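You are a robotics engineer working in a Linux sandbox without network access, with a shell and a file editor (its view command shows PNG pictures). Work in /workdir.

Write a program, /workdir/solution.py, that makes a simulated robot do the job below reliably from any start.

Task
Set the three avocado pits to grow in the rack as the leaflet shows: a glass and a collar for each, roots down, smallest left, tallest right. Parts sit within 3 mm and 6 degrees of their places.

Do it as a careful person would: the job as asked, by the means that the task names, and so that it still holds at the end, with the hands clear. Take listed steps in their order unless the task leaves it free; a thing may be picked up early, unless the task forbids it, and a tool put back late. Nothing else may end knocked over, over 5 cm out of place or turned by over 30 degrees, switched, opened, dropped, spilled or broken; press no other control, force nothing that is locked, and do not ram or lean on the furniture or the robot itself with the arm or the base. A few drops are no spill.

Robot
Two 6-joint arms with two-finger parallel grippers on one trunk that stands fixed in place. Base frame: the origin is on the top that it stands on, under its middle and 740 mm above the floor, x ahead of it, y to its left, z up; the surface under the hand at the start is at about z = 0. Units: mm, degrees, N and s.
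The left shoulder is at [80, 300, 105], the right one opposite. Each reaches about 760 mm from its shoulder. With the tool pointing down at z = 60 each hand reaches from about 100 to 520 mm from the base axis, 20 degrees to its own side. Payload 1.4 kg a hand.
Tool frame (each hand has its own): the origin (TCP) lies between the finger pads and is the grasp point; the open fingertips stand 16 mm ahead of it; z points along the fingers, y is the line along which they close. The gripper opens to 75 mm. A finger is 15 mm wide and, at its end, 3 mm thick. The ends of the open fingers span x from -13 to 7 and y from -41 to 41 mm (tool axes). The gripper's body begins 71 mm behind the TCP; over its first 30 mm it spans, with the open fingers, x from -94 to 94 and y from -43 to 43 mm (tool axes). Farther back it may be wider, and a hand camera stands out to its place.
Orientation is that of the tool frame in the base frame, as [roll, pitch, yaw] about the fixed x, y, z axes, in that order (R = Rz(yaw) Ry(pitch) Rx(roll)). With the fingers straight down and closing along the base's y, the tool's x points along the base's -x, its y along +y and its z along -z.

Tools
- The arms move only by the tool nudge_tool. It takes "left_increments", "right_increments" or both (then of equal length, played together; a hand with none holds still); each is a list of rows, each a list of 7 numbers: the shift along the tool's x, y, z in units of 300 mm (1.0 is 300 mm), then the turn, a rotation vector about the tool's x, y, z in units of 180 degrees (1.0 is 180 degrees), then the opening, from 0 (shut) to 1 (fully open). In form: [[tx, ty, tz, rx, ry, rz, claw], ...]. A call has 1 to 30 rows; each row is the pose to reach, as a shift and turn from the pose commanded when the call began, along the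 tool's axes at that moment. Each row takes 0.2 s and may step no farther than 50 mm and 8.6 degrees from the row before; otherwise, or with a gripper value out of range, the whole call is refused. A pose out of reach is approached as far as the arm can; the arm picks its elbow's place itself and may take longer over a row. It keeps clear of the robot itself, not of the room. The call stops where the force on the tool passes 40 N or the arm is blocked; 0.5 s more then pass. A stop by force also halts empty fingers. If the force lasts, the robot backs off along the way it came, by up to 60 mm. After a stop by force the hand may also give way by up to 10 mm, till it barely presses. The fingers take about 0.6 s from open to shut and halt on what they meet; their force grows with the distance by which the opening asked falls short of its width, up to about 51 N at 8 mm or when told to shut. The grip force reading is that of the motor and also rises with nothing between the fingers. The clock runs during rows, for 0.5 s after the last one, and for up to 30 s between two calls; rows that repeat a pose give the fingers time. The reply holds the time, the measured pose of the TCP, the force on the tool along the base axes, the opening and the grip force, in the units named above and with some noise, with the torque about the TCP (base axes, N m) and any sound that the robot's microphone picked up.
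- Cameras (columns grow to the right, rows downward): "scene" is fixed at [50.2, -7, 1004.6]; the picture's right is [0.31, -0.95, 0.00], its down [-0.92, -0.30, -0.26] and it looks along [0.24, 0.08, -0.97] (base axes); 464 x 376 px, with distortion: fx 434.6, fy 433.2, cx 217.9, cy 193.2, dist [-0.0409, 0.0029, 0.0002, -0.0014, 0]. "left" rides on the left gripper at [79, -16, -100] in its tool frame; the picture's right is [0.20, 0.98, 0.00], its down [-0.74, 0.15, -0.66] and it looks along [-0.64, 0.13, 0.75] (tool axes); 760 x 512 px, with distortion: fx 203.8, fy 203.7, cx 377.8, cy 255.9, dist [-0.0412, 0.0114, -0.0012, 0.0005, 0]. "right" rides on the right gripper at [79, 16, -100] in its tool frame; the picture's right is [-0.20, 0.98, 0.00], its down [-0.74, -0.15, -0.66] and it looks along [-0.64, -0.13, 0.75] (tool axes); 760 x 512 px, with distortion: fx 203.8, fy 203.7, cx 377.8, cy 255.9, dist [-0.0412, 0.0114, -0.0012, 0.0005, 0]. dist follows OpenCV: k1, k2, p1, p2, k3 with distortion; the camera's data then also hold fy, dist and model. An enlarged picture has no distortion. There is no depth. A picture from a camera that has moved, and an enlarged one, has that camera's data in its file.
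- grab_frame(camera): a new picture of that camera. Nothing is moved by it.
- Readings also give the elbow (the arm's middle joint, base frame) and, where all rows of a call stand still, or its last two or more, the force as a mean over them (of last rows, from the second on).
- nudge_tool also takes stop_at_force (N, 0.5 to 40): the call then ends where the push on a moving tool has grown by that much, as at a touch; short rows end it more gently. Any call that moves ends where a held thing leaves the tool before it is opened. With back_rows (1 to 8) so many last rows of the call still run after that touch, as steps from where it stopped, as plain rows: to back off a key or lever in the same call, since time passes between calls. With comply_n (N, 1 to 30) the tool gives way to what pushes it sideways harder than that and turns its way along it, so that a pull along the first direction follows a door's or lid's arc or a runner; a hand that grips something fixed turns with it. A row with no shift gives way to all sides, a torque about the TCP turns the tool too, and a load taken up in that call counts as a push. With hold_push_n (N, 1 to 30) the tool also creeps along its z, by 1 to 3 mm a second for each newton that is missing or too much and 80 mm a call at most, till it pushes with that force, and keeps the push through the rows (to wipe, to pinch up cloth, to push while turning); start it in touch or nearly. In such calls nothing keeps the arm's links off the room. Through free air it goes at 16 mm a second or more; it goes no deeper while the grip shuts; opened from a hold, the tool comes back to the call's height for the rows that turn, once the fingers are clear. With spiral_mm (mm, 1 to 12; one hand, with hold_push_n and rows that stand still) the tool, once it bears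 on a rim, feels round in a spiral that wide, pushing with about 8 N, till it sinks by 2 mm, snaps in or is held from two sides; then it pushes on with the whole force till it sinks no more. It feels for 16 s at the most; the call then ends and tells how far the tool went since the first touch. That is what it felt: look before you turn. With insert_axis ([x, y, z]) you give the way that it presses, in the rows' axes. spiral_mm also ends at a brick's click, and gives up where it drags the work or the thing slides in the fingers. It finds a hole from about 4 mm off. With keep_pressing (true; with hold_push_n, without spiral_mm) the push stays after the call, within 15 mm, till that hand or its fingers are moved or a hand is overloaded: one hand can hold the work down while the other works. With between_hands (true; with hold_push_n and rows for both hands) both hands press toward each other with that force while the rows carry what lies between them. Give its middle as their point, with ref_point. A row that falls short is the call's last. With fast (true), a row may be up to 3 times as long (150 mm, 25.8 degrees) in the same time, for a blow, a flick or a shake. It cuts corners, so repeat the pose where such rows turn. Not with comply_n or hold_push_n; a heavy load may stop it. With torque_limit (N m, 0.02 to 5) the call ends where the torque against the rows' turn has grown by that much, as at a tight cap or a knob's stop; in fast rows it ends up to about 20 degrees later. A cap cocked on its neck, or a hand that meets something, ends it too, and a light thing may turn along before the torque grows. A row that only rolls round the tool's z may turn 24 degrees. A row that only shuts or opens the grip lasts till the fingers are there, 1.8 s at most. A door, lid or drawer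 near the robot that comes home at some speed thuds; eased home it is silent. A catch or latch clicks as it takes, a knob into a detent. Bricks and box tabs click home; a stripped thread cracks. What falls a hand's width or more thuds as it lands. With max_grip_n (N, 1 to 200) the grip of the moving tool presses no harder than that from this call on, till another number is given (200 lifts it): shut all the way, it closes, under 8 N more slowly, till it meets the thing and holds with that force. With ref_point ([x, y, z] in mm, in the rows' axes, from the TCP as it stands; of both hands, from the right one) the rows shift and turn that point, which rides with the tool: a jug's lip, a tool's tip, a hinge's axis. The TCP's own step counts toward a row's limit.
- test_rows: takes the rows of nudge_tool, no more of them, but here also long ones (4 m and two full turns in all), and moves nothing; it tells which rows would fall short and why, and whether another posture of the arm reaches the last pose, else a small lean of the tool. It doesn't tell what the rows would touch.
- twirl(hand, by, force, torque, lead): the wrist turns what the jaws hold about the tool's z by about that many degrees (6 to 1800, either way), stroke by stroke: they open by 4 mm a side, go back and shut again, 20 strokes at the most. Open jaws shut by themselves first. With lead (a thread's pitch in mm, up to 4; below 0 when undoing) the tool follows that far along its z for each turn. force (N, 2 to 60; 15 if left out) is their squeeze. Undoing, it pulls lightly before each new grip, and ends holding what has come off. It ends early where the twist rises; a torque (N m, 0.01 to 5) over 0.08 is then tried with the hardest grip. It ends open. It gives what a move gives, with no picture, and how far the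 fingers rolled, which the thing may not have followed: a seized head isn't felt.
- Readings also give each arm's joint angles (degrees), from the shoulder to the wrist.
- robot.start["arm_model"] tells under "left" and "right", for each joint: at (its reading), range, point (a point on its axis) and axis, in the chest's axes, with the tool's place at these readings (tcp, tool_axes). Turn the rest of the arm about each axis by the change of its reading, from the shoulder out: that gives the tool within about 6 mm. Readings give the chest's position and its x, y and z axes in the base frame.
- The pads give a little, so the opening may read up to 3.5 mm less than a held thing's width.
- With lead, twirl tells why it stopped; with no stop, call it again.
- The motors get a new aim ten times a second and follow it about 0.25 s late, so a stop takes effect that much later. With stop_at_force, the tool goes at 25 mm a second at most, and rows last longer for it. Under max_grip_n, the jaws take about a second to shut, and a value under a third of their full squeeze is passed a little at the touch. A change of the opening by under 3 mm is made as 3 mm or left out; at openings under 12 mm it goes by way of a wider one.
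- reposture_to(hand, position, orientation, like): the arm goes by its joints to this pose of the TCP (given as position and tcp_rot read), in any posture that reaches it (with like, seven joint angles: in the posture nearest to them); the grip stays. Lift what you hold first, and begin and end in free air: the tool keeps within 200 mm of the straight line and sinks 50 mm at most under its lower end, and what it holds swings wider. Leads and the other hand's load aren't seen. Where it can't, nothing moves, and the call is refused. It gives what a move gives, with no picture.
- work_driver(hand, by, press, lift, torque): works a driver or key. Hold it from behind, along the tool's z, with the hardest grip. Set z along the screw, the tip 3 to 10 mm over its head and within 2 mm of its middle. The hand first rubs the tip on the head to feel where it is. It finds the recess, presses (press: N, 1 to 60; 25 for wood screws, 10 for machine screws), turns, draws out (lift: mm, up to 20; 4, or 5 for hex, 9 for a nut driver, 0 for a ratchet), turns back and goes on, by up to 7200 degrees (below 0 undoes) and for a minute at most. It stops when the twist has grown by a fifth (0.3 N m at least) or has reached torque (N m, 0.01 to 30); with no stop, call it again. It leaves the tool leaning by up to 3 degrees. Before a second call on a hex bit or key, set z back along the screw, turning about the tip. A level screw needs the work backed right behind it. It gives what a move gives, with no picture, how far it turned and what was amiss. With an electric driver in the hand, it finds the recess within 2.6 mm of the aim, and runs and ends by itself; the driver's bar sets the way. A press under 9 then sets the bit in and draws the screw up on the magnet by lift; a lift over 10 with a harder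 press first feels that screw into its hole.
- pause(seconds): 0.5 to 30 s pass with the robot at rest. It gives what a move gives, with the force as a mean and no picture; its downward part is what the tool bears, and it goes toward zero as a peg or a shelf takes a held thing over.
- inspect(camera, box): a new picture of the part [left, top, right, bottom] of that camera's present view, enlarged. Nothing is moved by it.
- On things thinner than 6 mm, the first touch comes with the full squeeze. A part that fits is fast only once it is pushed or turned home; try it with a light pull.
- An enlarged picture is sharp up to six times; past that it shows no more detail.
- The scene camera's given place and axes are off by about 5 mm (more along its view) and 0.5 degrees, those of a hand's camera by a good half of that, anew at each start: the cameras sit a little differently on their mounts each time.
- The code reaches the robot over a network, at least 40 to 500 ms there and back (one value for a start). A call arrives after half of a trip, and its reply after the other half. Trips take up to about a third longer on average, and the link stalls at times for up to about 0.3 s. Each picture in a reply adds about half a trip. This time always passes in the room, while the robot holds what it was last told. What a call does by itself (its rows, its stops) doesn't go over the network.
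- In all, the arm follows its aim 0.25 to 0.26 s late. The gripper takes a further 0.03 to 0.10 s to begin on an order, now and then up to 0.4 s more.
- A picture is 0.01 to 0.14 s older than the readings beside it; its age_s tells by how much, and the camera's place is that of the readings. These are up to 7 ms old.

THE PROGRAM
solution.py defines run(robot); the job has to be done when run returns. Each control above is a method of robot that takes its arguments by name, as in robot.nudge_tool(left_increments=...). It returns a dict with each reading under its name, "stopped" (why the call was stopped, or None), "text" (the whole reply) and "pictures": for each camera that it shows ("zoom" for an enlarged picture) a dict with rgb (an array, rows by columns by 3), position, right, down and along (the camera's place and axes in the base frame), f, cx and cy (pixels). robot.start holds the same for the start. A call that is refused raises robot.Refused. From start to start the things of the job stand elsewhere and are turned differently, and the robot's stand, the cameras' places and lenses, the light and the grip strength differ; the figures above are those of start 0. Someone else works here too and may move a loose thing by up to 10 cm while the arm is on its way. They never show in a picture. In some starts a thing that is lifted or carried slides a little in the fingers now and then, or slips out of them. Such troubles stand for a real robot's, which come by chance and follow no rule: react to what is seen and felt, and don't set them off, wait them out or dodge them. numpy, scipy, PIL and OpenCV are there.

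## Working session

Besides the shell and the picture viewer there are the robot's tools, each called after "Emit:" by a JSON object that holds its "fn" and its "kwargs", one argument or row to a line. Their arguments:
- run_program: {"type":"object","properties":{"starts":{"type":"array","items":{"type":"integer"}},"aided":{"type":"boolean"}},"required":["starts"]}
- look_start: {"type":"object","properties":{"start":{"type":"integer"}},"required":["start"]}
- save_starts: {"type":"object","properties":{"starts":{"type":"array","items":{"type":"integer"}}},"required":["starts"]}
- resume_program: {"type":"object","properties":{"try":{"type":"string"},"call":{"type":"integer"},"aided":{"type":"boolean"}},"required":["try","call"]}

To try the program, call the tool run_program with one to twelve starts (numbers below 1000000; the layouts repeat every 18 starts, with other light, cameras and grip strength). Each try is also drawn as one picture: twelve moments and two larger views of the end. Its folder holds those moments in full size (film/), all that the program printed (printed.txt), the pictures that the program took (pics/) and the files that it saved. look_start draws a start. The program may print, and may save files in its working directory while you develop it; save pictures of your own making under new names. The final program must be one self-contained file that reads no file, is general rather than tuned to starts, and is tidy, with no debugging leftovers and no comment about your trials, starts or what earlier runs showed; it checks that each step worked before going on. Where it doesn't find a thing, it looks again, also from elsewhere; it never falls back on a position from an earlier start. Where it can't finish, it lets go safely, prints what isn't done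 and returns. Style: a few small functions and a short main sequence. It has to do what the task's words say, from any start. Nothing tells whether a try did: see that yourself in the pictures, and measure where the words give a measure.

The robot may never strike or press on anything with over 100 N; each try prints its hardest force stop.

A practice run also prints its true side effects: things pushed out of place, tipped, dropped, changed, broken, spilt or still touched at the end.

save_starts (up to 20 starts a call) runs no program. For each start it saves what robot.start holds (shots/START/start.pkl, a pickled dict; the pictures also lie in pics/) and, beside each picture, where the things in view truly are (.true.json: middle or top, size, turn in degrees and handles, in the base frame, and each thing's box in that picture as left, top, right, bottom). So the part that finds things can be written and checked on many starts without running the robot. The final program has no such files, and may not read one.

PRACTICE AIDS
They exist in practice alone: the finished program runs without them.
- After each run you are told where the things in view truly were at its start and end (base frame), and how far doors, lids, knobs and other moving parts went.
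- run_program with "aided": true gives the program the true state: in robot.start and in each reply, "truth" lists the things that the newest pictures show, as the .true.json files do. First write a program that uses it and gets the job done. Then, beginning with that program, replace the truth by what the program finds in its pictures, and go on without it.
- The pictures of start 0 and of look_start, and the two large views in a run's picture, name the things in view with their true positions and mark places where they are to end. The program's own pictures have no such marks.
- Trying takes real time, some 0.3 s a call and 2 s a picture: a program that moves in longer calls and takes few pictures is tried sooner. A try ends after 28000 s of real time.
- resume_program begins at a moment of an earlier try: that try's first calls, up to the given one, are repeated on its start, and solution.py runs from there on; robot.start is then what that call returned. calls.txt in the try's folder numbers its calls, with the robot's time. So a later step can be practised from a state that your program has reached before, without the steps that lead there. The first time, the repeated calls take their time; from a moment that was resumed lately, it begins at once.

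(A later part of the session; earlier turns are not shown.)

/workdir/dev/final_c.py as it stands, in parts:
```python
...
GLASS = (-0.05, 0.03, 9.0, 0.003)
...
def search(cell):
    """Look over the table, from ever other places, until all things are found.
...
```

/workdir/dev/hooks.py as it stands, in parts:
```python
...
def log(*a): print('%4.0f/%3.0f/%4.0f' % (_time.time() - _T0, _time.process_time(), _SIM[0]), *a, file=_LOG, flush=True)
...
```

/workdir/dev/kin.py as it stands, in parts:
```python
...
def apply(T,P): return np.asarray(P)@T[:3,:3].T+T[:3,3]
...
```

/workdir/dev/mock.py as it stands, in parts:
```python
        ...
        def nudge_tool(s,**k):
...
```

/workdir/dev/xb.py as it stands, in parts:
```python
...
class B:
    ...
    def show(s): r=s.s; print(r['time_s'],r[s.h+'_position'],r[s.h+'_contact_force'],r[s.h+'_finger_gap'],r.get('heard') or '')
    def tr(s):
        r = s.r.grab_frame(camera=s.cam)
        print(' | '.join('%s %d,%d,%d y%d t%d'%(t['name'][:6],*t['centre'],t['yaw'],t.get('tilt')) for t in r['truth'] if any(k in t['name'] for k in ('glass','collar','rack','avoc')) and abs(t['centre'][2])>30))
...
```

Emit:
{"fn": "run_program", "kwargs": {
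  "starts": [30015,30018,30019,30020,30021,30022,30023,30024,30025,30026,30027,30028]
}}

```text
start 30015: the program ran to its end; ended at 958 s after 602 calls; force stops 0; side effects: none; picture: runs/051_start30015/film.png
truly, at the start (base frame, mm): sprouting rack middle [326.0, 14.0, 41.0], turned -80.0 degrees; tall glass middle [397.0, 231.0, 45.0], turned -87.0 degrees; pit collar middle [116.0, 136.0, 12.0], turned 66.0 degrees; tall glass middle [481.0, 94.0, 45.0], turned 119.0 degrees; pit collar middle [228.0, 297.0, 12.0], turned -95.0 degrees; tall glass middle [476.0, 245.0, 45.0], turned 86.0 degrees; pit collar middle [314.0, 246.0, 12.0], turned -57.0 degrees; split avocado pit middle [354.0, -187.0, 17.0], turned 12.0 degrees; budding avocado pit middle [267.0, -197.0, 17.0], turned 2.0 degrees; leafy avocado pit middle [470.0, -242.0, 17.0], turned 64.0 degrees; cup lid middle [432.0, 420.0, 11.0], turned -90.0 degrees; red cup middle [342.0, 424.0, 23.0], turned -90.0 degrees; cup lid middle [252.0, 416.0, 11.0], turned -90.0 degrees; purple cup middle [432.0, 513.0, 23.0], turned -90.0 degrees; white cup middle [342.0, 513.0, 23.0], turned -90.0 degrees; cup lid middle [252.0, 509.0, 11.0], turned -90.0 degrees
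truly, at the end (base frame, mm): sprouting rack middle [326.0, 14.0, 41.0], turned -80.0 degrees; tall glass middle [313.0, 91.0, 65.0], turned -145.0 degrees; pit collar middle [340.0, -62.0, 113.0], turned -2.0 degrees; tall glass middle [339.0, -63.0, 65.0], turned 95.0 degrees; pit collar middle [326.0, 14.0, 113.0], turned -85.0 degrees; tall glass middle [326.0, 14.0, 65.0], turned 39.0 degrees; pit collar middle [314.0, 91.0, 113.0], turned -117.0 degrees; split avocado pit middle [314.0, 90.0, 120.0], turned 68.0 degrees; budding avocado pit middle [326.0, 14.0, 123.0], turned 70.0 degrees; leafy avocado pit middle [340.0, -62.0, 141.0], turned 62.0 degrees; red cup middle [342.0, 424.0, 23.0], turned -90.0 degrees
Setback: the split pit doesn't sit in its place.
Setback: the leafy pit doesn't sit in its place.
All parts are in place.

start 30018: the program ran to its end; ended at 600 s after 450 calls; force stops 0; side effects: none; picture: runs/051_start30018/film.png
truly, at the start (base frame, mm): sprouting rack middle [328.0, 22.0, 41.0], turned 163.0 degrees; tall glass middle [366.0, 198.0, 45.0], turned 25.0 degrees; pit collar middle [127.0, 140.0, 12.0], turned -133.0 degrees; tall glass middle [437.0, 231.0, 45.0], turned 46.0 degrees; pit collar middle [221.0, 184.0, 12.0], turned -17.0 degrees; tall glass middle [493.0, 338.0, 45.0], turned -104.0 degrees; pit collar middle [314.0, 331.0, 12.0], turned -112.0 degrees; split avocado pit middle [342.0, -154.0, 17.0], turned 49.0 degrees; budding avocado pit middle [172.0, -146.0, 17.0], turned 22.0 degrees; leafy avocado pit middle [423.0, -241.0, 17.0], turned 51.0 degrees; red cup middle [342.0, 424.0, 23.0], turned -90.0 degrees; cup lid middle [432.0, 420.0, 11.0], turned -90.0 degrees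; cup lid middle [252.0, 416.0, 11.0], turned -90.0 degrees; purple cup middle [432.0, 513.0, 23.0], turned -90.0 degrees; white cup middle [342.0, 513.0, 23.0], turned -90.0 degrees; cup lid middle [252.0, 509.0, 11.0], turned -90.0 degrees
truly, at the end (base frame, mm): sprouting rack middle [328.0, 22.0, 41.0], turned 163.0 degrees; tall glass middle [328.0, 21.0, 65.0], turned -40.0 degrees; pit collar middle [253.0, 45.0, 113.0], turned -149.0 degrees; tall glass middle [254.0, 45.0, 65.0], turned 8.0 degrees; pit collar middle [328.0, 22.0, 113.0], turned 27.0 degrees; tall glass middle [403.0, -1.0, 65.0], turned -160.0 degrees; pit collar middle [403.0, -1.0, 113.0], turned 121.0 degrees; split avocado pit middle [403.0, -1.0, 120.0], turned 74.0 degrees; budding avocado pit middle [328.0, 21.0, 123.0], turned 93.0 degrees; leafy avocado pit middle [253.0, 45.0, 141.0], turned 83.0 degrees; cup lid middle [252.0, 416.0, 11.0], turned -90.0 degrees; red cup middle [342.0, 424.0, 23.0], turned -90.0 degrees; cup lid middle [432.0, 420.0, 11.0], turned -90.0 degrees
All parts are in place.

start 30019: the program ran to its end; ended at 1169 s after 705 calls; force stops 0; side effects: none; picture: runs/051_start30019/film.png
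truly, at the start (base frame, mm): sprouting rack middle [381.0, -18.0, 41.0], turned -1.0 degrees; tall glass middle [202.0, 36.0, 45.0], turned 81.0 degrees; pit collar middle [135.0, 193.0, 12.0], turned -102.0 degrees; tall glass middle [301.0, 107.0, 45.0], turned 134.0 degrees; pit collar middle [261.0, 266.0, 12.0], turned -168.0 degrees; tall glass middle [433.0, 150.0, 45.0], turned 102.0 degrees; pit collar middle [259.0, 189.0, 12.0], turned -94.0 degrees; split avocado pit middle [337.0, -226.0, 17.0], turned 28.0 degrees; budding avocado pit middle [231.0, -217.0, 17.0], turned 39.0 degrees; leafy avocado pit middle [439.0, -182.0, 17.0], turned 61.0 degrees; red cup middle [342.0, 424.0, 23.0], turned -90.0 degrees; cup lid middle [432.0, 420.0, 11.0], turned -90.0 degrees; cup lid middle [252.0, 416.0, 11.0], turned -90.0 degrees; purple cup middle [432.0, 513.0, 23.0], turned -90.0 degrees; white cup middle [342.0, 513.0, 23.0], turned -90.0 degrees; cup lid middle [252.0, 509.0, 11.0], turned -90.0 degrees
truly, at the end (base frame, mm): sprouting rack middle [381.0, -18.0, 41.0], turned -1.0 degrees; tall glass middle [381.0, -17.0, 65.0], turned 11.0 degrees; pit collar middle [459.0, -20.0, 113.0], turned 115.0 degrees; tall glass middle [303.0, -16.0, 65.0], turned 133.0 degrees; pit collar middle [381.0, -18.0, 113.0], turned 112.0 degrees; tall glass middle [459.0, -19.0, 65.0], turned 86.0 degrees; pit collar middle [303.0, -16.0, 113.0], turned -72.0 degrees; split avocado pit middle [303.0, -16.0, 120.0], turned 79.0 degrees; budding avocado pit middle [381.0, -18.0, 123.0], turned 80.0 degrees; leafy avocado pit middle [458.0, -20.0, 141.0], turned 61.0 degrees; cup lid middle [252.0, 416.0, 11.0], turned -90.0 degrees; red cup middle [342.0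, 424.0, 23.0], turned -90.0 degrees; pit nursery leaflet middle [640.0, 31.0, 133.0], turned -91.0 degrees; cup lid middle [432.0, 420.0, 11.0], turned -90.0 degrees; cup lid middle [252.0, 509.0, 11.0], turned -90.0 degrees; white cup middle [342.0, 513.0, 23.0], turned -90.0 degrees
Setback: the left arm fell short: stopped in row 4 (left hand): the held thing left the tool; the commanded pose is now the measured one.
Setback: the collar isn't where it was.
Setback: the left arm fell short: stopped in row 6 (left hand): the held thing left the tool; the commanded pose is now the measured one.
Setback: the right arm fell short: stopped in row 5 (right hand): the held thing left the tool; the commanded pose is now the measured one.
All parts are in place.

start 30020: the program ran to its end; ended at 700 s after 520 calls; force stops 0; side effects: none; picture: runs/051_start30020/film.png
truly, at the start (base frame, mm): sprouting rack middle [289.0, 7.0, 41.0], turned -78.0 degrees; tall glass middle [346.0, 203.0, 45.0], turned -74.0 degrees; pit collar middle [98.0, 117.0, 12.0], turned 80.0 degrees; tall glass middle [435.0, 110.0, 45.0], turned -166.0 degrees; pit collar middle [247.0, 261.0, 12.0], turned -115.0 degrees; tall glass middle [444.0, 255.0, 45.0], turned -83.0 degrees; pit collar middle [362.0, 309.0, 12.0], turned -89.0 degrees; split avocado pit middle [289.0, -218.0, 17.0], turned 48.0 degrees; budding avocado pit middle [129.0, -152.0, 17.0], turned -3.0 degrees; leafy avocado pit middle [418.0, -188.0, 17.0], turned 39.0 degrees; red cup middle [342.0, 424.0, 23.0], turned -90.0 degrees; cup lid middle [432.0, 420.0, 11.0], turned -90.0 degrees; cup lid middle [252.0, 416.0, 11.0], turned -90.0 degrees; purple cup middle [432.0, 513.0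, 23.0], turned -90.0 degrees; white cup middle [342.0, 513.0, 23.0], turned -90.0 degrees; cup lid middle [252.0, 509.0, 11.0], turned -90.0 degrees
truly, at the end (base frame, mm): sprouting rack middle [209.0, -43.0, 41.0], turned -78.0 degrees; pit collar middle [226.0, -119.0, 113.0], turned 26.0 degrees; tall glass middle [225.0, -119.0, 65.0], turned 167.0 degrees; pit collar middle [209.0, -43.0, 113.0], turned -123.0 degrees; tall glass middle [209.0, -43.0, 65.0], turned -169.0 degrees; pit collar middle [193.0, 34.0, 113.0], turned 142.0 degrees; split avocado pit middle [193.0, 33.0, 120.0], turned 59.0 degrees; budding avocado pit middle [209.0, -43.0, 123.0], turned -89.0 degrees; leafy avocado pit middle [226.0, -119.0, 141.0], turned 71.0 degrees; cup lid middle [252.0, 416.0, 11.0], turned -90.0 degrees; red cup middle [342.0, 424.0, 23.0], turned -90.0 degrees; pit nursery leaflet middle [587.0, -39.0, 133.0], turned -93.0 degrees; cup lid middle [432.0, 420.0, 11.0], turned -90.0 degrees; cup lid middle [252.0, 509.0, 11.0], turned -90.0 degrees; white cup middle [342.0, 513.0, 23.0], turned -90.0 degrees
Setback: the rack isn't where it was.
All parts are in place.

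start 30021: the program ran to its end; ended at 389 s after 335 calls; force stops 1, the hardest at 146 N; side effects: nursery glass0 broken; picture: runs/051_start30021/film.png
truly, at the start (base frame, mm): sprouting rack middle [321.0, -70.0, 41.0], turned 6.0 degrees; tall glass middle [330.0, 120.0, 45.0], turned 52.0 degrees; pit collar middle [220.0, 56.0, 12.0], turned 7.0 degrees; tall glass middle [456.0, 148.0, 45.0], turned 133.0 degrees; pit collar middle [213.0, 161.0, 12.0], turned -116.0 degrees; tall glass middle [371.0, 191.0, 45.0], turned -81.0 degrees; pit collar middle [298.0, 222.0, 12.0], turned 12.0 degrees; split avocado pit middle [366.0, -255.0, 17.0], turned 27.0 degrees; budding avocado pit middle [231.0, -348.0, 17.0], turned 49.0 degrees; leafy avocado pit middle [454.0, -269.0, 17.0], turned 37.0 degrees; red cup middle [342.0, 324.0, 23.0], turned -90.0 degrees; cup lid middle [432.0, 320.0, 11.0], turned -90.0 degrees; purple cup middle [432.0, 413.0, 23.0], turned -90.0 degrees; white cup middle [342.0, 413.0, 23.0], turned -90.0 degrees; cup lid middle [252.0, 316.0, 11.0], turned -90.0 degrees; cup lid middle [252.0, 409.0, 11.0], turned -90.0 degrees
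truly, at the end (base frame, mm): sprouting rack middle [319.0, -72.0, 41.0], turned 6.0 degrees; tall glass middle [-8655.0, 1653.0, -60695.0], turned 51.0 degrees; pit collar middle [319.0, -73.0, 113.0], turned 20.0 degrees; tall glass middle [396.0, -63.0, 65.0], turned 131.0 degrees; pit collar middle [396.0, -64.0, 113.0], turned 141.0 degrees; tall glass middle [319.0, -72.0, 65.0], turned -115.0 degrees; pit collar middle [357.0, 89.0, 14.0], turned -66.0 degrees; split avocado pit middle [361.0, 87.0, 35.0], turned -23.0 degrees; budding avocado pit middle [231.0, -348.0, 17.0], turned 49.0 degrees; leafy avocado pit middle [454.0, -269.0, 17.0], turned 37.0 degrees; red cup middle [342.0, 324.0, 23.0], turned -90.0 degrees; white cup middle [342.0, 413.0, 23.0], turned -90.0 degrees
Setback: the split pit doesn't sit in its place.
Not in place: split pit, budding pit, leafy pit, a glass that broke

start 30022: the program ran to its end; ended at 460 s after 414 calls; force stops 0; side effects: none; picture: runs/051_start30022/film.png
truly, at the start (base frame, mm): sprouting rack middle [363.0, -4.0, 41.0], turned 20.0 degrees; tall glass middle [330.0, 236.0, 45.0], turned -100.0 degrees; pit collar middle [259.0, 182.0, 12.0], turned -97.0 degrees; tall glass middle [389.0, 223.0, 45.0], turned -92.0 degrees; pit collar middle [243.0, 331.0, 12.0], turned -140.0 degrees; tall glass middle [486.0, 330.0, 45.0], turned 112.0 degrees; pit collar middle [338.0, 316.0, 12.0], turned -132.0 degrees; split avocado pit middle [335.0, -223.0, 17.0], turned 52.0 degrees; budding avocado pit middle [119.0, -107.0, 17.0], turned 49.0 degrees; leafy avocado pit middle [456.0, -261.0, 17.0], turned 50.0 degrees; red cup middle [342.0, 424.0, 23.0], turned -90.0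 degrees; cup lid middle [432.0, 420.0, 11.0], turned -90.0 degrees; cup lid middle [252.0, 416.0, 11.0], turned -90.0 degrees; purple cup middle [432.0, 513.0, 23.0], turned -90.0 degrees; white cup middle [342.0, 513.0, 23.0], turned -90.0 degrees; cup lid middle [252.0, 509.0, 11.0], turned -90.0 degrees
truly, at the end (base frame, mm): sprouting rack middle [363.0, -4.0, 41.0], turned 20.0 degrees; tall glass middle [363.0, -4.0, 65.0], turned -152.0 degrees; pit collar middle [363.0, -4.0, 113.0], turned -58.0 degrees; tall glass middle [436.0, 23.0, 65.0], turned -90.0 degrees; pit collar middle [436.0, 23.0, 113.0], turned 119.0 degrees; tall glass middle [290.0, -31.0, 65.0], turned 40.0 degrees; pit collar middle [291.0, -31.0, 113.0], turned 139.0 degrees; split avocado pit middle [291.0, -31.0, 120.0], turned 80.0 degrees; budding avocado pit middle [363.0, -4.0, 123.0], turned 91.0 degrees; leafy avocado pit middle [436.0, 23.0, 141.0], turned 70.0 degrees; pit nursery leaflet middle [642.0, 42.0, 133.0], turned -90.0 degrees; cup lid middle [252.0, 416.0, 11.0], turned -90.0 degrees; red cup middle [342.0, 424.0, 23.0], turned -90.0 degrees; cup lid middle [432.0, 420.0, 11.0], turned -90.0 degrees
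All parts are in place.

start 30023: the program ran to its end; ended at 713 s after 494 calls; force stops 0; side effects: none; picture: runs/051_start30023/film.png
truly, at the start (base frame, mm): sprouting rack middle [287.0, -28.0, 41.0], turned -86.0 degrees; tall glass middle [398.0, 63.0, 45.0], turned -11.0 degrees; pit collar middle [140.0, 36.0, 12.0], turned -158.0 degrees; tall glass middle [327.0, 206.0, 45.0], turned 164.0 degrees; pit collar middle [163.0, 178.0, 12.0], turned -65.0 degrees; tall glass middle [418.0, 251.0, 45.0], turned -157.0 degrees; pit collar middle [298.0, 286.0, 12.0], turned -102.0 degrees; split avocado pit middle [249.0, -216.0, 17.0], turned -8.0 degrees; budding avocado pit middle [158.0, -217.0, 17.0], turned -8.0 degrees; leafy avocado pit middle [357.0, -270.0, 17.0], turned 41.0 degrees; cup lid middle [382.0, 370.0, 11.0], turned -90.0 degrees; red cup middle [292.0, 374.0, 23.0], turned -90.0 degrees; purple cup middle [382.0, 463.0, 23.0], turned -90.0 degrees; white cup middle [292.0, 463.0, 23.0], turned -90.0 degrees; cup lid middle [202.0, 366.0, 11.0], turned -90.0 degrees; yellow cup middle [382.0, 552.0, 23.0], turned -90.0 degrees
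truly, at the end (base frame, mm): sprouting rack middle [287.0, -28.0, 41.0], turned -86.0 degrees; tall glass middle [293.0, -106.0, 65.0], turned -25.0 degrees; pit collar middle [292.0, -106.0, 113.0], turned -152.0 degrees; tall glass middle [282.0, 50.0, 65.0], turned 140.0 degrees; pit collar middle [287.0, -28.0, 113.0], turned -110.0 degrees; tall glass middle [287.0, -28.0, 65.0], turned 164.0 degrees; pit collar middle [282.0, 50.0, 113.0], turned -88.0 degrees; split avocado pit middle [282.0, 50.0, 120.0], turned -50.0 degrees; budding avocado pit middle [287.0, -28.0, 123.0], turned 101.0 degrees; leafy avocado pit middle [292.0, -106.0, 141.0], turned 54.0 degrees; cup lid middle [202.0, 366.0, 11.0], turned -90.0 degrees; red cup middle [292.0, 374.0, 23.0], turned -90.0 degrees; cup lid middle [382.0, 370.0, 11.0], turned -90.0 degrees; cup lid middle [202.0, 459.0, 11.0], turned -90.0 degrees; white cup middle [292.0, 463.0, 23.0], turned -90.0 degrees; pit nursery leaflet middle [575.0, -21.0, 133.0], turned -85.0 degrees
Setback: the collar isn't where it was.
All parts are in place.

start 30024: the program ran to its end; ended at 703 s after 556 calls; force stops 0; side effects: none; picture: runs/051_start30024/film.png
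truly, at the start (base frame, mm): sprouting rack middle [273.0, -29.0, 41.0], turned 13.0 degrees; tall glass middle [347.0, 177.0, 45.0], turned 158.0 degrees; pit collar middle [263.0, 96.0, 12.0], turned -77.0 degrees; tall glass middle [548.0, 304.0, 45.0], turned -79.0 degrees; pit collar middle [267.0, 223.0, 12.0], turned -121.0 degrees; tall glass middle [422.0, 251.0, 45.0], turned 50.0 degrees; pit collar middle [277.0, 319.0, 12.0], turned -72.0 degrees; split avocado pit middle [238.0, -180.0, 17.0], turned 18.0 degrees; budding avocado pit middle [154.0, -191.0, 17.0], turned 49.0 degrees; leafy avocado pit middle [403.0, -209.0, 17.0], turned 35.0 degrees; red cup middle [342.0, 424.0, 23.0], turned -90.0 degrees; cup lid middle [432.0, 420.0, 11.0], turned -90.0 degrees; cup lid middle [252.0, 416.0, 11.0], turned -90.0 degrees; purple cup middle [432.0, 513.0, 23.0], turned -90.0 degrees; white cup middle [342.0, 513.0, 23.0], turned -90.0 degrees; cup lid middle [252.0, 509.0, 11.0], turned -90.0 degrees
truly, at the end (base frame, mm): sprouting rack middle [273.0, -29.0, 41.0], turned 13.0 degrees; tall glass middle [272.0, -29.0, 65.0], turned 123.0 degrees; pit collar middle [197.0, -46.0, 113.0], turned -75.0 degrees; tall glass middle [349.0, -12.0, 65.0], turned -95.0 degrees; pit collar middle [273.0, -28.0, 113.0], turned -89.0 degrees; tall glass middle [196.0, -47.0, 65.0], turned -23.0 degrees; pit collar middle [349.0, -12.0, 113.0], turned -171.0 degrees; split avocado pit middle [197.0, -46.0, 120.0], turned 17.0 degrees; budding avocado pit middle [273.0, -28.0, 123.0], turned 93.0 degrees; leafy avocado pit middle [349.0, -12.0, 141.0], turned 63.0 degrees; pit nursery leaflet middle [562.0, 27.0, 133.0], turned -90.0 degrees; cup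 lid middle [252.0, 416.0, 11.0], turned -90.0 degrees; red cup middle [342.0, 424.0, 23.0], turned -90.0 degrees
Setback: the split pit isn't where it was.
All parts are in place.

start 30025: the program ran to its end; ended at 790 s after 553 calls; force stops 0; side effects: none; picture: runs/051_start30025/film.png
truly, at the start (base frame, mm): sprouting rack middle [266.0, -173.0, 41.0], turned 164.0 degrees; tall glass middle [292.0, 34.0, 45.0], turned -26.0 degrees; pit collar middle [195.0, -28.0, 12.0], turned -8.0 degrees; tall glass middle [434.0, -49.0, 45.0], turned 59.0 degrees; pit collar middle [339.0, 144.0, 12.0], turned -95.0 degrees; tall glass middle [524.0, 66.0, 45.0], turned -102.0 degrees; pit collar middle [419.0, 50.0, 12.0], turned 16.0 degrees; split avocado pit middle [328.0, -347.0, 17.0], turned -13.0 degrees; budding avocado pit middle [244.0, -427.0, 17.0], turned 21.0 degrees; leafy avocado pit middle [436.0, -388.0, 17.0], turned 41.0 degrees; purple cup middle [432.0, 313.0, 23.0], turned -90.0 degrees; white cup middle [342.0, 313.0, 23.0], turned -90.0 degrees; red cup middle [342.0, 224.0, 23.0], turned -90.0 degrees; cup lid middle [432.0, 220.0, 11.0], turned -90.0 degrees; yellow cup middle [432.0, 402.0, 23.0], turned -90.0 degrees; green cup middle [342.0, 402.0, 23.0], turned -90.0 degrees
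truly, at the end (base frame, mm): sprouting rack middle [206.0, -121.0, 41.0], turned 163.0 degrees; tall glass middle [206.0, -122.0, 65.0], turned -33.0 degrees; pit collar middle [131.0, -99.0, 113.0], turned 36.0 degrees; tall glass middle [281.0, -143.0, 65.0], turned 41.0 degrees; pit collar middle [206.0, -121.0, 113.0], turned -71.0 degrees; tall glass middle [132.0, -98.0, 65.0], turned -164.0 degrees; pit collar middle [282.0, -143.0, 113.0], turned -1.0 degrees; split avocado pit middle [282.0, -143.0, 120.0], turned 64.0 degrees; budding avocado pit middle [206.0, -121.0, 123.0], turned 44.0 degrees; leafy avocado pit middle [131.0, -99.0, 141.0], turned -88.0 degrees; cup lid middle [252.0, 216.0, 11.0], turned -90.0 degrees; red cup middle [342.0, 224.0, 23.0], turned -90.0 degrees; cup lid middle [432.0, 220.0, 11.0], turned -90.0 degrees; cup lid middle [252.0, 309.0, 11.0], turned -90.0 degrees; pit nursery leaflet middle [594.0, -198.0, 133.0], turned -92.0 degrees; white cup middle [342.0, 313.0, 23.0], turned -90.0 degrees
Setback: the rack isn't where it was.
Setback: the split pit doesn't sit in its place.
All parts are in place.

start 30026: the program ran to its end; ended at 748 s after 503 calls; force stops 0; side effects: none; picture: runs/051_start30026/film.png
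truly, at the start (base frame, mm): sprouting rack middle [372.0, 8.0, 41.0], turned 94.0 degrees; tall glass middle [280.0, 220.0, 45.0], turned -12.0 degrees; pit collar middle [173.0, 91.0, 12.0], turned 27.0 degrees; tall glass middle [374.0, 227.0, 45.0], turned 119.0 degrees; pit collar middle [227.0, 316.0, 12.0], turned 156.0 degrees; tall glass middle [397.0, 302.0, 45.0], turned -77.0 degrees; pit collar middle [321.0, 303.0, 12.0], turned 80.0 degrees; split avocado pit middle [280.0, -197.0, 17.0], turned 36.0 degrees; budding avocado pit middle [153.0, -185.0, 17.0], turned 47.0 degrees; leafy avocado pit middle [449.0, -238.0, 17.0], turned 29.0 degrees; red cup middle [342.0, 424.0, 23.0], turned -90.0 degrees; cup lid middle [432.0, 420.0, 11.0], turned -90.0 degrees; cup lid middle [252.0, 416.0, 11.0], turned -90.0 degrees; purple cup middle [432.0, 513.0, 23.0], turned -90.0 degrees; white cup middle [342.0, 513.0, 23.0], turned -90.0 degrees; pit nursery leaflet middle [591.0, 89.0, 133.0], turned -92.0 degrees
truly, at the end (base frame, mm): sprouting rack middle [372.0, 8.0, 41.0], turned 94.0 degrees; tall glass middle [377.0, -70.0, 65.0], turned -20.0 degrees; pit collar middle [377.0, -70.0, 113.0], turned -29.0 degrees; tall glass middle [371.0, 8.0, 65.0], turned 35.0 degrees; pit collar middle [366.0, 85.0, 113.0], turned 49.0 degrees; tall glass middle [366.0, 86.0, 65.0], turned -154.0 degrees; pit collar middle [371.0, 8.0, 113.0], turned -16.0 degrees; split avocado pit middle [377.0, -70.0, 120.0], turned 74.0 degrees; budding avocado pit middle [371.0, 8.0, 123.0], turned 14.0 degrees; leafy avocado pit middle [366.0, 85.0, 141.0], turned 17.0 degrees; pit nursery leaflet middle [591.0, 89.0, 133.0], turned -92.0 degrees
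All parts are in place.

start 30027: the program ran to its end; ended at 1334 s after 858 calls; force stops 0; side effects: none; picture: runs/051_start30027/film.png
truly, at the start (base frame, mm): sprouting rack middle [281.0, -113.0, 41.0], turned -149.0 degrees; tall glass middle [313.0, 103.0, 45.0], turned 25.0 degrees; pit collar middle [123.0, 45.0, 12.0], turned -176.0 degrees; tall glass middle [445.0, 63.0, 45.0], turned -103.0 degrees; pit collar middle [131.0, 157.0, 12.0], turned -80.0 degrees; tall glass middle [381.0, 34.0, 45.0], turned 8.0 degrees; pit collar middle [456.0, 161.0, 12.0], turned -150.0 degrees; split avocado pit middle [360.0, -332.0, 17.0], turned -2.0 degrees; budding avocado pit middle [255.0, -323.0, 17.0], turned 49.0 degrees; leafy avocado pit middle [455.0, -327.0, 17.0], turned 50.0 degrees; red cup middle [342.0, 274.0, 23.0], turned -90.0 degrees; cup lid middle [432.0, 270.0, 11.0], turned -90.0 degrees; purple cup middle [432.0, 363.0, 23.0], turned -90.0 degrees; white cup middle [342.0, 363.0, 23.0], turned -90.0 degrees; yellow cup middle [432.0, 452.0, 23.0], turned -90.0 degrees; cup lid middle [252.0, 266.0, 11.0], turned -90.0 degrees
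truly, at the end (base frame, mm): sprouting rack middle [281.0, -113.0, 41.0], turned -149.0 degrees; tall glass middle [349.0, -72.0, 65.0], turned 26.0 degrees; pit collar middle [214.0, -152.0, 113.0], turned 161.0 degrees; tall glass middle [281.0, -113.0, 65.0], turned -78.0 degrees; pit collar middle [281.0, -113.0, 113.0], turned -148.0 degrees; tall glass middle [214.0, -152.0, 65.0], turned 27.0 degrees; pit collar middle [348.0, -72.0, 113.0], turned 103.0 degrees; split avocado pit middle [349.0, -72.0, 120.0], turned 71.0 degrees; budding avocado pit middle [281.0, -113.0, 123.0], turned 36.0 degrees; leafy avocado pit middle [214.0, -152.0, 141.0], turned -72.0 degrees; cup lid middle [252.0, 266.0, 11.0], turned -90.0 degrees; red cup middle [342.0, 274.0, 23.0], turned -90.0 degrees; pit nursery leaflet middle [605.0, -185.0, 133.0], turned -93.0 degrees; cup lid middle [432.0, 270.0, 11.0], turned -90.0 degrees; cup lid middle [252.0, 359.0, 11.0], turned -90.0 degrees; white cup middle [342.0, 363.0, 23.0], turned -90.0 degrees
Setback: the left arm fell short: stopped in row 1 (left hand): the held thing left the tool; the commanded pose is now the measured one.
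Setback: the right arm fell short: stopped in row 10 (right hand): the held thing left the tool; the commanded pose is now the measured one.
Setback: the leafy pit and the collar don't show as expected.
Setback: the leafy pit and the collar don't show as expected.
Setback: the leafy pit and the collar don't show as expected.
Setback: the leafy pit and the collar don't show as expected.
Setback: the leafy pit and the collar don't show as expected.
Setback: the leafy pit and the collar don't show as expected.
All parts are in place.

start 30028: the program ran to its end; ended at 584 s after 468 calls; force stops 0; side effects: none; picture: runs/051_start30028/film.png
truly, at the start (base frame, mm): sprouting rack middle [306.0, -38.0, 41.0], turned -3.0 degrees; tall glass middle [350.0, 98.0, 45.0], turned -37.0 degrees; pit collar middle [244.0, 81.0, 12.0], turned -127.0 degrees; tall glass middle [455.0, 86.0, 45.0], turned -85.0 degrees; pit collar middle [144.0, 157.0, 12.0], turned 160.0 degrees; tall glass middle [438.0, 241.0, 45.0], turned -17.0 degrees; pit collar middle [236.0, 210.0, 12.0], turned 50.0 degrees; split avocado pit middle [472.0, -175.0, 17.0], turned 37.0 degrees; budding avocado pit middle [252.0, -279.0, 17.0], turned 29.0 degrees; leafy avocado pit middle [419.0, -338.0, 17.0], turned 63.0 degrees; red cup middle [342.0, 324.0, 23.0], turned -90.0 degrees; cup lid middle [432.0, 320.0, 11.0], turned -90.0 degrees; purple cup middle [432.0, 413.0, 23.0], turned -90.0 degrees; white cup middle [342.0, 413.0, 23.0], turned -90.0 degrees; cup lid middle [252.0, 316.0, 11.0], turned -90.0 degrees; cup lid middle [252.0, 409.0, 11.0], turned -90.0 degrees
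truly, at the end (base frame, mm): sprouting rack middle [306.0, -38.0, 41.0], turned -3.0 degrees; tall glass middle [384.0, -41.0, 65.0], turned -19.0 degrees; pit collar middle [228.0, -33.0, 113.0], turned -111.0 degrees; tall glass middle [306.0, -37.0, 65.0], turned -99.0 degrees; pit collar middle [385.0, -42.0, 113.0], turned 48.0 degrees; tall glass middle [228.0, -34.0, 65.0], turned -78.0 degrees; pit collar middle [306.0, -37.0, 113.0], turned 77.0 degrees; split avocado pit middle [229.0, -33.0, 120.0], turned 76.0 degrees; budding avocado pit middle [306.0, -37.0, 123.0], turned 78.0 degrees; leafy avocado pit middle [385.0, -42.0, 141.0], turned 57.0 degrees; cup lid middle [252.0, 316.0, 11.0], turned -90.0 degrees; red cup middle [342.0, 324.0, 23.0], turned -90.0 degrees; pit nursery leaflet middle [627.0, -131.0, 133.0], turned -90.0 degrees; cup lid middle [432.0, 320.0, 11.0], turned -90.0 degrees; white cup middle [342.0, 413.0, 23.0], turned -90.0 degrees; cup lid middle [252.0, 409.0, 11.0], turned -90.0 degrees
All parts are in place.
```

```bash
cd /workdir
cat dev/xb.py; awk '$1>=296{printf "%s%s(%s) ", $1, substr($4,1,1), $2}' runs/051_start30021/calls.txt; grep -n "def collar_shape" -A14 src/20_shape.py; grep -n "def glass_shape" -A12 src/20_shape.py
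```

```text
import numpy as np
from scipy.spatial.transform import Rotation as R
class B:
    def __init__(s,robot,h='right',cam='left'): s.r=robot; s.s=robot.start; s.h=h; s.cam=cam; s.g=0
    def show(s): r=s.s; print(r['time_s'],r[s.h+'_position'],r[s.h+'_contact_force'],r[s.h+'_finger_gap'],r.get('heard') or '')
    def tr(s):
        r = s.r.grab_frame(camera=s.cam)
        print(' | '.join('%s %d,%d,%d y%d t%d'%(t['name'][:6],*t['centre'],t['yaw'],t.get('tilt')) for t in r['truth'] if any(k in t['name'] for k in ('glass','collar','rack','avoc')) and abs(t['centre'][2])>30))
    def mv(s,d,n=2):
        d=R.from_euler('xyz',s.s[s.h+'_tcp_rot'],degrees=True).inv().apply(d)/300
        s.s=s.r.nudge_tool(**{s.h+'_increments':[list(d)+[0,0,0,s.g]]*n}); s.show()
    def wait(s,t): s.s=s.r.pause(seconds=t); s.show()
296n(339.1) 297n(341.7) 298n(343.3) 299i(343.4) 300i(343.7) 301n(350.3) 302n(354.2) 303i(354.4) 304i(354.8) 305i(355.1) 306i(355.4) 307i(355.9) 308i(356.3) 309n(357.8) 310i(357.9) 311i(358.4) 312i(358.8) 313n(360.1) 314n(362.5) 315i(362.7) 316i(363.1) 317i(363.6) 318n(364.8) 319n(365.8) 320n(366.8) 321n(368.3) 322n(369.9) 323n(371.6) 324i(371.8) 325i(372.6) 326i(373.4) 327i(374.5) 328i(375.3) 329i(376.1) 330n(379.8) 331i(379.9) 332i(380.7) 333i(381.4) 334n(385.8) 335n(388.8) 154:def collar_shape():
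155-    """The origin is in the middle of the foot."""
156-    profile = [(7, 4), (7, 0), (14.7, 0), (16.3, 2), (16.3, 9), (23.5, 9), (27, 12.6), (27, 23),
157-               (26, 24), (23, 24), (7, 8), (7, 4)]
158-    balls = [ball_ring(27.5, 17, 8), ball_ring(17, 8, 8)]
159-    return Shape(turned_distance(profile), turned_edges(profile, CLAY, creases=[1, 2, 9]), CLAY,
160-                 [np.eye(4)], tipped(profile, 12, [180, 25, 55, 90, 125, 155], 30),
161-                 np.vstack(balls), 12)
162-
163-
164-def pit_shape(root_end, stem_end, leafy=False):
165-    """The origin is the centre of the seed's round end; the stem points along z."""
166-    seed = [(2.3, -18.2), (6, -17.3), (12.3, -13.8), (16.8, -7.5), (18.4, -0.5), (17.3, 7.8),
167-            (14, 15.5), (8.8, 22), (2, 25.5)]
168-    root = [(0, root_end), (1.3, root_end), seed[0]]
143:def glass_shape():
144-    """The origin is in the middle of the foot."""
145-    profile = [(0, 0), (18.8, 0), (20, 1.2), (20, 90), (0, 90)]
146-    bore = [(0, 5.7), (17.2, 5.7), (17.2, 84)]
147-    edges = [turned_edges(profile, GLASS), turned_edges(bore, GLASS),
148-             round_edge((17.2, 90), (0, 1), (-1, 0), GLASS)]
149-    balls = [ball_row((0, 0, 20), (0, 0, 70), 20, 4), ball_ring(20, 4, 4), ball_ring(20, 86, 4)]
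150-    return Shape(turned_distance(profile), joined(edges), GLASS, [np.eye(4)],
151-                 tipped(profile, 45, [90, 180, 70, 110]), np.vstack(balls), 45)
152-
153-
154-def collar_shape():
155-    """The origin is in the middle of the foot."""
```

```bash
cd /workdir; cat dev/xb.py > solution.py; cat >> solution.py <<'E'
def run(robot):
    b=B(robot); b.show(); b.tr()
    for depth in (5,5,6,6,7,7,8,8,9,9,10.5,10.5,10.5):
        z0=b.s['right_position'][2]
        d=R.from_euler('xyz',b.s['right_tcp_rot'],degrees=True).inv().apply((0,0,-depth))/300
        b.s=robot.nudge_tool(right_increments=[list(d)+[0,0,0,0]]*2+[[0]*7]*2); print('tap',depth,b.s['stopped'],end=' '); b.show(); b.tr()
        if b.s.get('heard'): break
E
```

```text
(no output)
```

Emit:
{"fn": "resume_program", "kwargs": {
  "try": "051_start30021",
  "call": 320,
  "aided": true
}}

```text
start 30021: the program ran to its end; ended at 388 s after 27 calls; force stops 0; side effects: nursery pit0 is still touched; picture: runs/052_start30021/film.png
truly, at the start (base frame, mm): sprouting rack middle [321.0, -70.0, 41.0], turned 6.0 degrees; tall glass middle [330.0, 120.0, 45.0], turned 52.0 degrees; pit collar middle [220.0, 56.0, 12.0], turned 7.0 degrees; tall glass middle [456.0, 148.0, 45.0], turned 133.0 degrees; pit collar middle [213.0, 161.0, 12.0], turned -116.0 degrees; tall glass middle [371.0, 191.0, 45.0], turned -81.0 degrees; pit collar middle [298.0, 222.0, 12.0], turned 12.0 degrees; split avocado pit middle [366.0, -255.0, 17.0], turned 27.0 degrees; budding avocado pit middle [231.0, -348.0, 17.0], turned 49.0 degrees; leafy avocado pit middle [454.0, -269.0, 17.0], turned 37.0 degrees; red cup middle [342.0, 324.0, 23.0], turned -90.0 degrees; cup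 lid middle [432.0, 320.0, 11.0], turned -90.0 degrees; purple cup middle [432.0, 413.0, 23.0], turned -90.0 degrees; white cup middle [342.0, 413.0, 23.0], turned -90.0 degrees; cup lid middle [252.0, 316.0, 11.0], turned -90.0 degrees; cup lid middle [252.0, 409.0, 11.0], turned -90.0 degrees
truly, at the end (base frame, mm): sprouting rack middle [321.0, -70.0, 41.0], turned 6.0 degrees; tall glass middle [243.0, -79.0, 65.0], turned 47.0 degrees; pit collar middle [320.0, -71.0, 113.0], turned 15.0 degrees; tall glass middle [398.0, -61.0, 65.0], turned 129.0 degrees; pit collar middle [398.0, -61.0, 113.0], turned 151.0 degrees; tall glass middle [321.0, -71.0, 65.0], turned -113.0 degrees; pit collar middle [244.0, -78.0, 113.0], turned 7.0 degrees; split avocado pit middle [243.0, -79.0, 124.0], turned 65.0 degrees; budding avocado pit middle [231.0, -348.0, 17.0], turned 49.0 degrees; leafy avocado pit middle [454.0, -269.0, 17.0], turned 37.0 degrees; cup lid middle [252.0, 316.0, 11.0], turned -90.0 degrees; red cup middle [342.0, 324.0, 23.0], turned -90.0 degrees; pit nursery leaflet middle [615.0, 10.0, 133.0], turned -94.0 degrees; cup lid middle [432.0, 320.0, 11.0], turned -90.0 degrees; cup lid middle [252.0, 409.0, 11.0], turned -90.0 degrees; white cup middle [342.0, 413.0, 23.0], turned -90.0 degrees
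.3] 34.8 
sprout 321,-70,41 y6 t0 | tall g 243,-78,65 y47 t0 | pit co 320,-71,113 y15 t0 | tall g 398,-61,65 y129 t0 | pit co 398,-61,113 y151 t0 | tall g 321,-71,65 y-113 t0 | pit co 244,-78,113 y8 t0 | split  243,-78,124 y66 t1
tap 7 None 376.6 [248.4, -86.8, 135.2] [0.0, 0.5, -0.6] 34.8 
sprout 321,-70,41 y6 t0 | tall g 243,-78,65 y47 t0 | pit co 320,-71,113 y15 t0 | tall g 398,-61,65 y129 t0 | pit co 398,-61,113 y151 t0 | tall g 321,-71,65 y-113 t0 | pit co 244,-78,113 y8 t0 | split  243,-78,124 y66 t1
tap 8 None 378.1 [247.9, -85.9, 135.0] [0.3, 0.1, -0.3] 34.8 
sprout 321,-70,41 y6 t0 | tall g 243,-78,65 y47 t0 | pit co 320,-71,113 y15 t0 | tall g 398,-61,65 y129 t0 | pit co 398,-61,113 y151 t0 | tall g 321,-71,65 y-113 t0 | pit co 244,-78,113 y8 t0 | split  244,-78,124 y66 t1
tap 8 None 379.7 [247.2, -86.6, 135.1] [-0.2, -0.3, -0.1] 34.8 
sprout 321,-70,41 y6 t0 | tall g 243,-79,65 y47 t0 | pit co 320,-71,113 y15 t0 | tall g 398,-61,65 y129 t0 | pit co 398,-61,113 y151 t0 | tall g 321,-71,65 y-113 t0 | pit co 244,-78,113 y7 t0 | split  243,-79,124 y66 t1
tap 9 None 381.3 [247.2, -86.1, 135.7] [0.7, 1.0, -0.9] 34.8 
sprout 321,-70,41 y6 t0 | tall g 243,-79,65 y47 t0 | pit co 320,-71,113 y15 t0 | tall g 398,-61,65 y129 t0 | pit co 398,-61,113 y151 t0 | tall g 321,-71,65 y-113 t0 | pit co 244,-78,113 y7 t0 | split  243,-78,125 y66 t1
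tap 9 None 382.9 [246.7, -85.9, 135.0] [0.1, 0.7, -1.1] 34.8 
sprout 321,-70,41 y6 t0 | tall g 243,-79,65 y47 t0 | pit co 320,-71,113 y15 t0 | tall g 398,-61,65 y129 t0 | pit co 398,-61,113 y151 t0 | tall g 321,-71,65 y-113 t0 | pit co 244,-78,113 y7 t0 | split  242,-78,124 y66 t2
tap 10.5 None 384.5 [247.3, -85.9, 136.1] [-0.2, 1.1, -1.2] 34.8 
sprout 321,-70,41 y6 t0 | tall g 243,-79,65 y47 t0 | pit co 320,-71,113 y15 t0 | tall g 398,-61,65 y129 t0 | pit co 398,-61,113 y151 t0 | tall g 321,-71,65 y-113 t0 | pit co 244,-78,113 y7 t0 | split  243,-78,125 y66 t2
tap 10.5 None 386.1 [247.2, -86.6, 135.6] [-0.4, 0.2, -1.9] 34.8 
sprout 321,-70,41 y6 t0 | tall g 243,-79,65 y47 t0 | pit co 320,-71,113 y15 t0 | tall g 398,-61,65 y129 t0 | pit co 398,-61,113 y151 t0 | tall g 321,-71,65 y-113 t0 | pit co 244,-78,113 y7 t0 | split  242,-78,124 y66 t3
tap 10.5 None 387.7 [247.4, -86.1, 134.4] [0.3, -0.1, -1.7] 34.8 
sprout 321,-70,41 y6 t0 | tall g 243,-79,65 y47 t0 | pit co 320,-71,113 y15 t0 | tall g 398,-61,65 y129 t0 | pit co 398,-61,113 y151 t0 | tall g 321,-71,65 y-113 t0 | pit co 244,-78,113 y7 t0 | split  243,-79,124 y65 t3
```

```bash
cd /workdir; cat dev/xb.py > solution.py; cat >> solution.py <<'E'
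def run(robot):
    b=B(robot); b.show(); b.tr()
    d=R.from_euler('xyz',b.s['right_tcp_rot'],degrees=True).inv().apply((0,0,-1))/300
    b.s=robot.nudge_tool(right_increments=[list(d*k)+[0,0,0,g] for k,g in ((10.5,0),(10.5,.667),(4,.667),(4,.667))]); print(b.s['stopped'],end=' '); b.show(); b.tr()
E
head -c 900 runs/052_start30021/printed.txt
```

```text
366.8 [248.2, -87.3, 135.8] [0.5, 0.1, -0.3] 34.8 
sprout 321,-70,41 y6 t0 | tall g 243,-78,65 y47 t0 | pit co 320,-71,113 y15 t0 | tall g 398,-61,65 y129 t0 | pit co 398,-61,113 y151 t0 | tall g 321,-71,65 y-113 t0 | pit co 244,-79,113 y9 t0 | split  244,-79,125 y66 t1
tap 5 None 368.4 [247.5, -87.3, 134.9] [-0.3, 0.1, -0.7] 34.8 
sprout 321,-70,41 y6 t0 | tall g 243,-78,65 y47 t0 | pit co 320,-71,113 y15 t0 | tall g 398,-61,65 y129 t0 | pit co 398,-61,113 y151 t0 | tall g 321,-71,65 y-113 t0 | pit co 244,-79,113 y9 t0 | split  243,-79,124 y66 t1
tap 5 None 370.1 [248.5, -87.5, 135.0] [0.2, -0.2, -1.7] 34.8 
sprout 321,-70,41 y6 t0 | tall g 243,-78,65 y47 t0 | pit co 320,-71,113 y15 t0 | tall g 398,-61,65 y129 t0 | pit co 398,-61,113 y151 t0 | tall g 321,-71,65 y-113 t0 | pit co 244,-79,113 y9 t0 | split  244,-79,124 y66 t1
tap 6 None 371.7 [247.9, -86.3, 135.3] [0.6, 0.1, -1.0] 34.8 
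s
```

Emit:
{"fn": "resume_program", "kwargs": {
  "try": "051_start30021",
  "call": 320,
  "aided": true
}}

```text
start 30021: the program ran to its end; ended at 369 s after 3 calls; force stops 0; side effects: none; picture: runs/053_start30021/film.png
truly, at the start (base frame, mm): sprouting rack middle [321.0, -70.0, 41.0], turned 6.0 degrees; tall glass middle [330.0, 120.0, 45.0], turned 52.0 degrees; pit collar middle [220.0, 56.0, 12.0], turned 7.0 degrees; tall glass middle [456.0, 148.0, 45.0], turned 133.0 degrees; pit collar middle [213.0, 161.0, 12.0], turned -116.0 degrees; tall glass middle [371.0, 191.0, 45.0], turned -81.0 degrees; pit collar middle [298.0, 222.0, 12.0], turned 12.0 degrees; split avocado pit middle [366.0, -255.0, 17.0], turned 27.0 degrees; budding avocado pit middle [231.0, -348.0, 17.0], turned 49.0 degrees; leafy avocado pit middle [454.0, -269.0, 17.0], turned 37.0 degrees; red cup middle [342.0, 324.0, 23.0], turned -90.0 degrees; cup lid middle [432.0, 320.0, 11.0], turned -90.0 degrees; purple cup middle [432.0, 413.0, 23.0], turned -90.0 degrees; white cup middle [342.0, 413.0, 23.0], turned -90.0 degrees; cup lid middle [252.0, 316.0, 11.0], turned -90.0 degrees; cup lid middle [252.0, 409.0, 11.0], turned -90.0 degrees
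truly, at the end (base frame, mm): sprouting rack middle [321.0, -70.0, 41.0], turned 6.0 degrees; tall glass middle [243.0, -78.0, 65.0], turned 47.0 degrees; pit collar middle [320.0, -71.0, 113.0], turned 15.0 degrees; tall glass middle [398.0, -61.0, 65.0], turned 129.0 degrees; pit collar middle [398.0, -61.0, 113.0], turned 151.0 degrees; tall glass middle [321.0, -71.0, 65.0], turned -113.0 degrees; pit collar middle [244.0, -78.0, 113.0], turned 8.0 degrees; split avocado pit middle [244.0, -78.0, 120.0], turned 67.0 degrees; budding avocado pit middle [231.0, -348.0, 17.0], turned 49.0 degrees; leafy avocado pit middle [454.0, -269.0, 17.0], turned 37.0 degrees; cup lid middle [252.0, 316.0, 11.0], turned -90.0 degrees; red cup middle [342.0, 324.0, 23.0], turned -90.0 degrees; pit nursery leaflet middle [615.0, 10.0, 133.0], turned -94.0 degrees; cup lid middle [432.0, 320.0, 11.0], turned -90.0 degrees; cup lid middle [252.0, 409.0, 11.0], turned -90.0 degrees; white cup middle [342.0, 413.0, 23.0], turned -90.0 degrees
366.8 [248.2, -87.3, 135.8] [0.5, 0.1, -0.3] 34.8 
sprout 321,-70,41 y6 t0 | tall g 243,-78,65 y47 t0 | pit co 320,-71,113 y15 t0 | tall g 398,-61,65 y129 t0 | pit co 398,-61,113 y151 t0 | tall g 321,-71,65 y-113 t0 | pit co 244,-79,113 y9 t0 | split  244,-79,125 y66 t1
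None 368.6 [248.3, -86.6, 132.0] [-0.2, -0.2, -1.0] 49.8 
sprout 321,-70,41 y6 t0 | tall g 243,-78,65 y47 t0 | pit co 320,-71,113 y15 t0 | tall g 398,-61,65 y129 t0 | pit co 398,-61,113 y151 t0 | tall g 321,-71,65 y-113 t0 | pit co 244,-78,113 y8 t0 | split  244,-78,120 y67 t1
```

```bash
cd /workdir; cp dev/final_c.py solution.py
python3 - <<'E'
import glob,re,numpy as np
for name in('glass','collar'):
    V=[]
    for f in glob.glob('runs/0[34]*/log.txt'):
        for l in open(f):
            m=re.search(r'CHECK #\d+ %s True \[([^]]*)\](.*)'%name,l)
            if m: V.append([float(x) for x in m[1].split()]);last=l
    V=np.array(V);print(name,len(V),V.mean(0).round(2),V.std(0).round(2),last[-90:])
E
cat dev/hooks.py | sed -n 1,60p; cat dev/short.py
```

```text
glass 137 [-0.12  0.09 -0.05] [0.5  0.47 0.23]  266/ 52/ 202 CHECK #177 glass True [-0.1 -0.7 -0.1] est-true [-2.5  9.2  0.2] tilt 0.5/0

collar 135 [0.02 0.07 0.03] [0.44 0.41 0.22] 165/342/ 825 CHECK #609 collar True [ 0.4 -0.  -0.2] est-true [-2.9  9.6  0.2] tilt 0.4/0

# ---- development hooks
import pickle as _pk, time as _time, os as _os, traceback as _tb, sys as _sys
np.set_printoptions(precision=1, suppress=True, linewidth=170)
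_LOG = open('log.txt', 'w'); _N = [0]; _TRUTH = {}; _T0 = _time.time(); _CELL = []; _SIM = [0]
_os.makedirs('ov', exist_ok=True); _os.makedirs('st', exist_ok=True)
def log(*a): print('%4.0f/%3.0f/%4.0f' % (_time.time() - _T0, _time.process_time(), _SIM[0]), *a, file=_LOG, flush=True)
def _state(cell):
    names = {id(t): i for i, t in enumerate(_all(cell) + cell.arms)}
    return dict(e=cell.estimate.errors.copy(), c=cell.estimate.covariance.astype(np.float32), extent=cell.extent, placed={k: cell.parts.index(p) for k, p in cell.placed.items()}, heading=cell.heading,
                things=[(t.local, t.freedom, names.get(id(t.carrier))) for t in _all(cell)],
                arms=[(a.reading, a.joints, a.felt_gap, a.gap, names.get(id(a.held))) for a in cell.arms])
def _all(cell): return [cell.scene, cell.arms[0].camera, cell.arms[1].camera, cell.rack, cell.leaflet] + cell.parts
class _Robot:
    def __init__(s, r):
        s.r = r; s.start = r.start; s.Refused = r.Refused; s.truth = r.start.get('truth')
        _pk.dump(r.start, open('st/start.pkl', 'wb'))
    def __getattr__(s, name):
        def call(**kw):
            reply = getattr(s.r, name)(**kw); _N[0] += 1
            if reply.get('time_s'): _SIM[0] = reply['time_s']
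            if reply.get('pictures'):
                s.truth = reply.get('truth')
                data = dict(list(reply['pictures'].values())[0]); data.pop('rgb')
                _pk.dump(dict(state=_state(_CELL[0]), data=data, cam=kw['camera'], truth=s.truth), open('st/%03d.pkl' % _N[0], 'wb'))
            else:
                odd = {k: v for k, v in reply.items() if v is not None and 'joints allow' not in k and not k.startswith(('left_', 'right_', 'chest', 'text', 'time_s', 'pictures', 'truth'))}
                if odd: log('   #%d' % _N[0], odd)
            return reply
        return call
_Cell = Cell
def Cell(robot):
    _CELL.append(_Cell(_Robot(robot))); return _CELL[0]
_send = send
def send(cell, arm, readings, **o):
    r = _send(cell, arm, readings, **o)
    log('  #%d' % _N[0], arm.name[0], _sys._getframe(2).f_code.co_name, len(readings), 'at', arm.pose()[:3, 3], 'err', (arm.reading - readings[-1])[:3, 3], 'F', arm.force, 'gap', arm.felt_gap, o or '')
    return r
_fit = fit_outline; _FITS = []
def fit_outline(picture, shape, pose, prior, hidden):
    f = _fit(picture, shape, pose, prior, hidden); _FITS.append((f, pose, hidden)); return f
_observe = observe
def truth_of(cell, thing):
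    c = moved(thing.pose(), [(0, 0, {'glass': 45, 'collar': 12, 'rack': 41, 'split pit': -9.1, 'budding pit': -6.1, 'leafy pit': 11.2}[thing.name])])[0]
    ts = [t for t in cell.robot.truth or [] if thing.name.split()[0] in t['name']]
    if not ts: return ''
    t = min(ts, key=lambda t: length(t['centre'] - c))
    return 'est-true %s tilt %.1f/%s' % (c - t['centre'], tilt(thing.pose()), t['tilt'])
def observe(cell, picture, thing):
    if not picture: return None
    _FITS.clear(); share = _observe(cell, picture, thing)
    f, pose, hidden = max(_FITS, key=lambda t: t[0].share)
    log('   #%d' % _N[0], picture.camera.name[0], thing.name + (str(cell.parts.index(thing)) if thing in cell.parts else ''), 'share', ['%.2f' % t[0].share for t in _FITS], 'n', f.count, 'off', f.offset, truth_of(cell, thing))
    if not hasattr(picture, 'ov'): picture.ov = np.clip(picture.rgb, 0, 255).astype(np.uint8)[..., ::-1].copy(); picture.n = _N[0]
    if f.count:
        pose = pose @ from_twist(f.offset); e = visible_edges(thing.shape, pose, picture, hidden)
        for p in picture.project(moved(pose, e.points)): cv2.circle(picture.ov, tuple(np.rint(p).astype(int)), 1, (255, 0, 0) if share else (0, 0, 255), -1)
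    cv2.imwrite('ov/%03d_%s.jpg' % (picture.n, picture.camera.name[0]), picture.ov)
    return share
def _sb(s, *a):
    Exception.__init__(s, *a); log('SETBACK #%d' % _N[0], *a); _pk.dump(dict(state=_state(_CELL[0])), open('st/%03d_setback.pkl' % _N[0], 'wb'))
# dev only: stops after the collars
_Cell.open_steps = lambda self: [s for s in range(6) if s not in self.placed]
```

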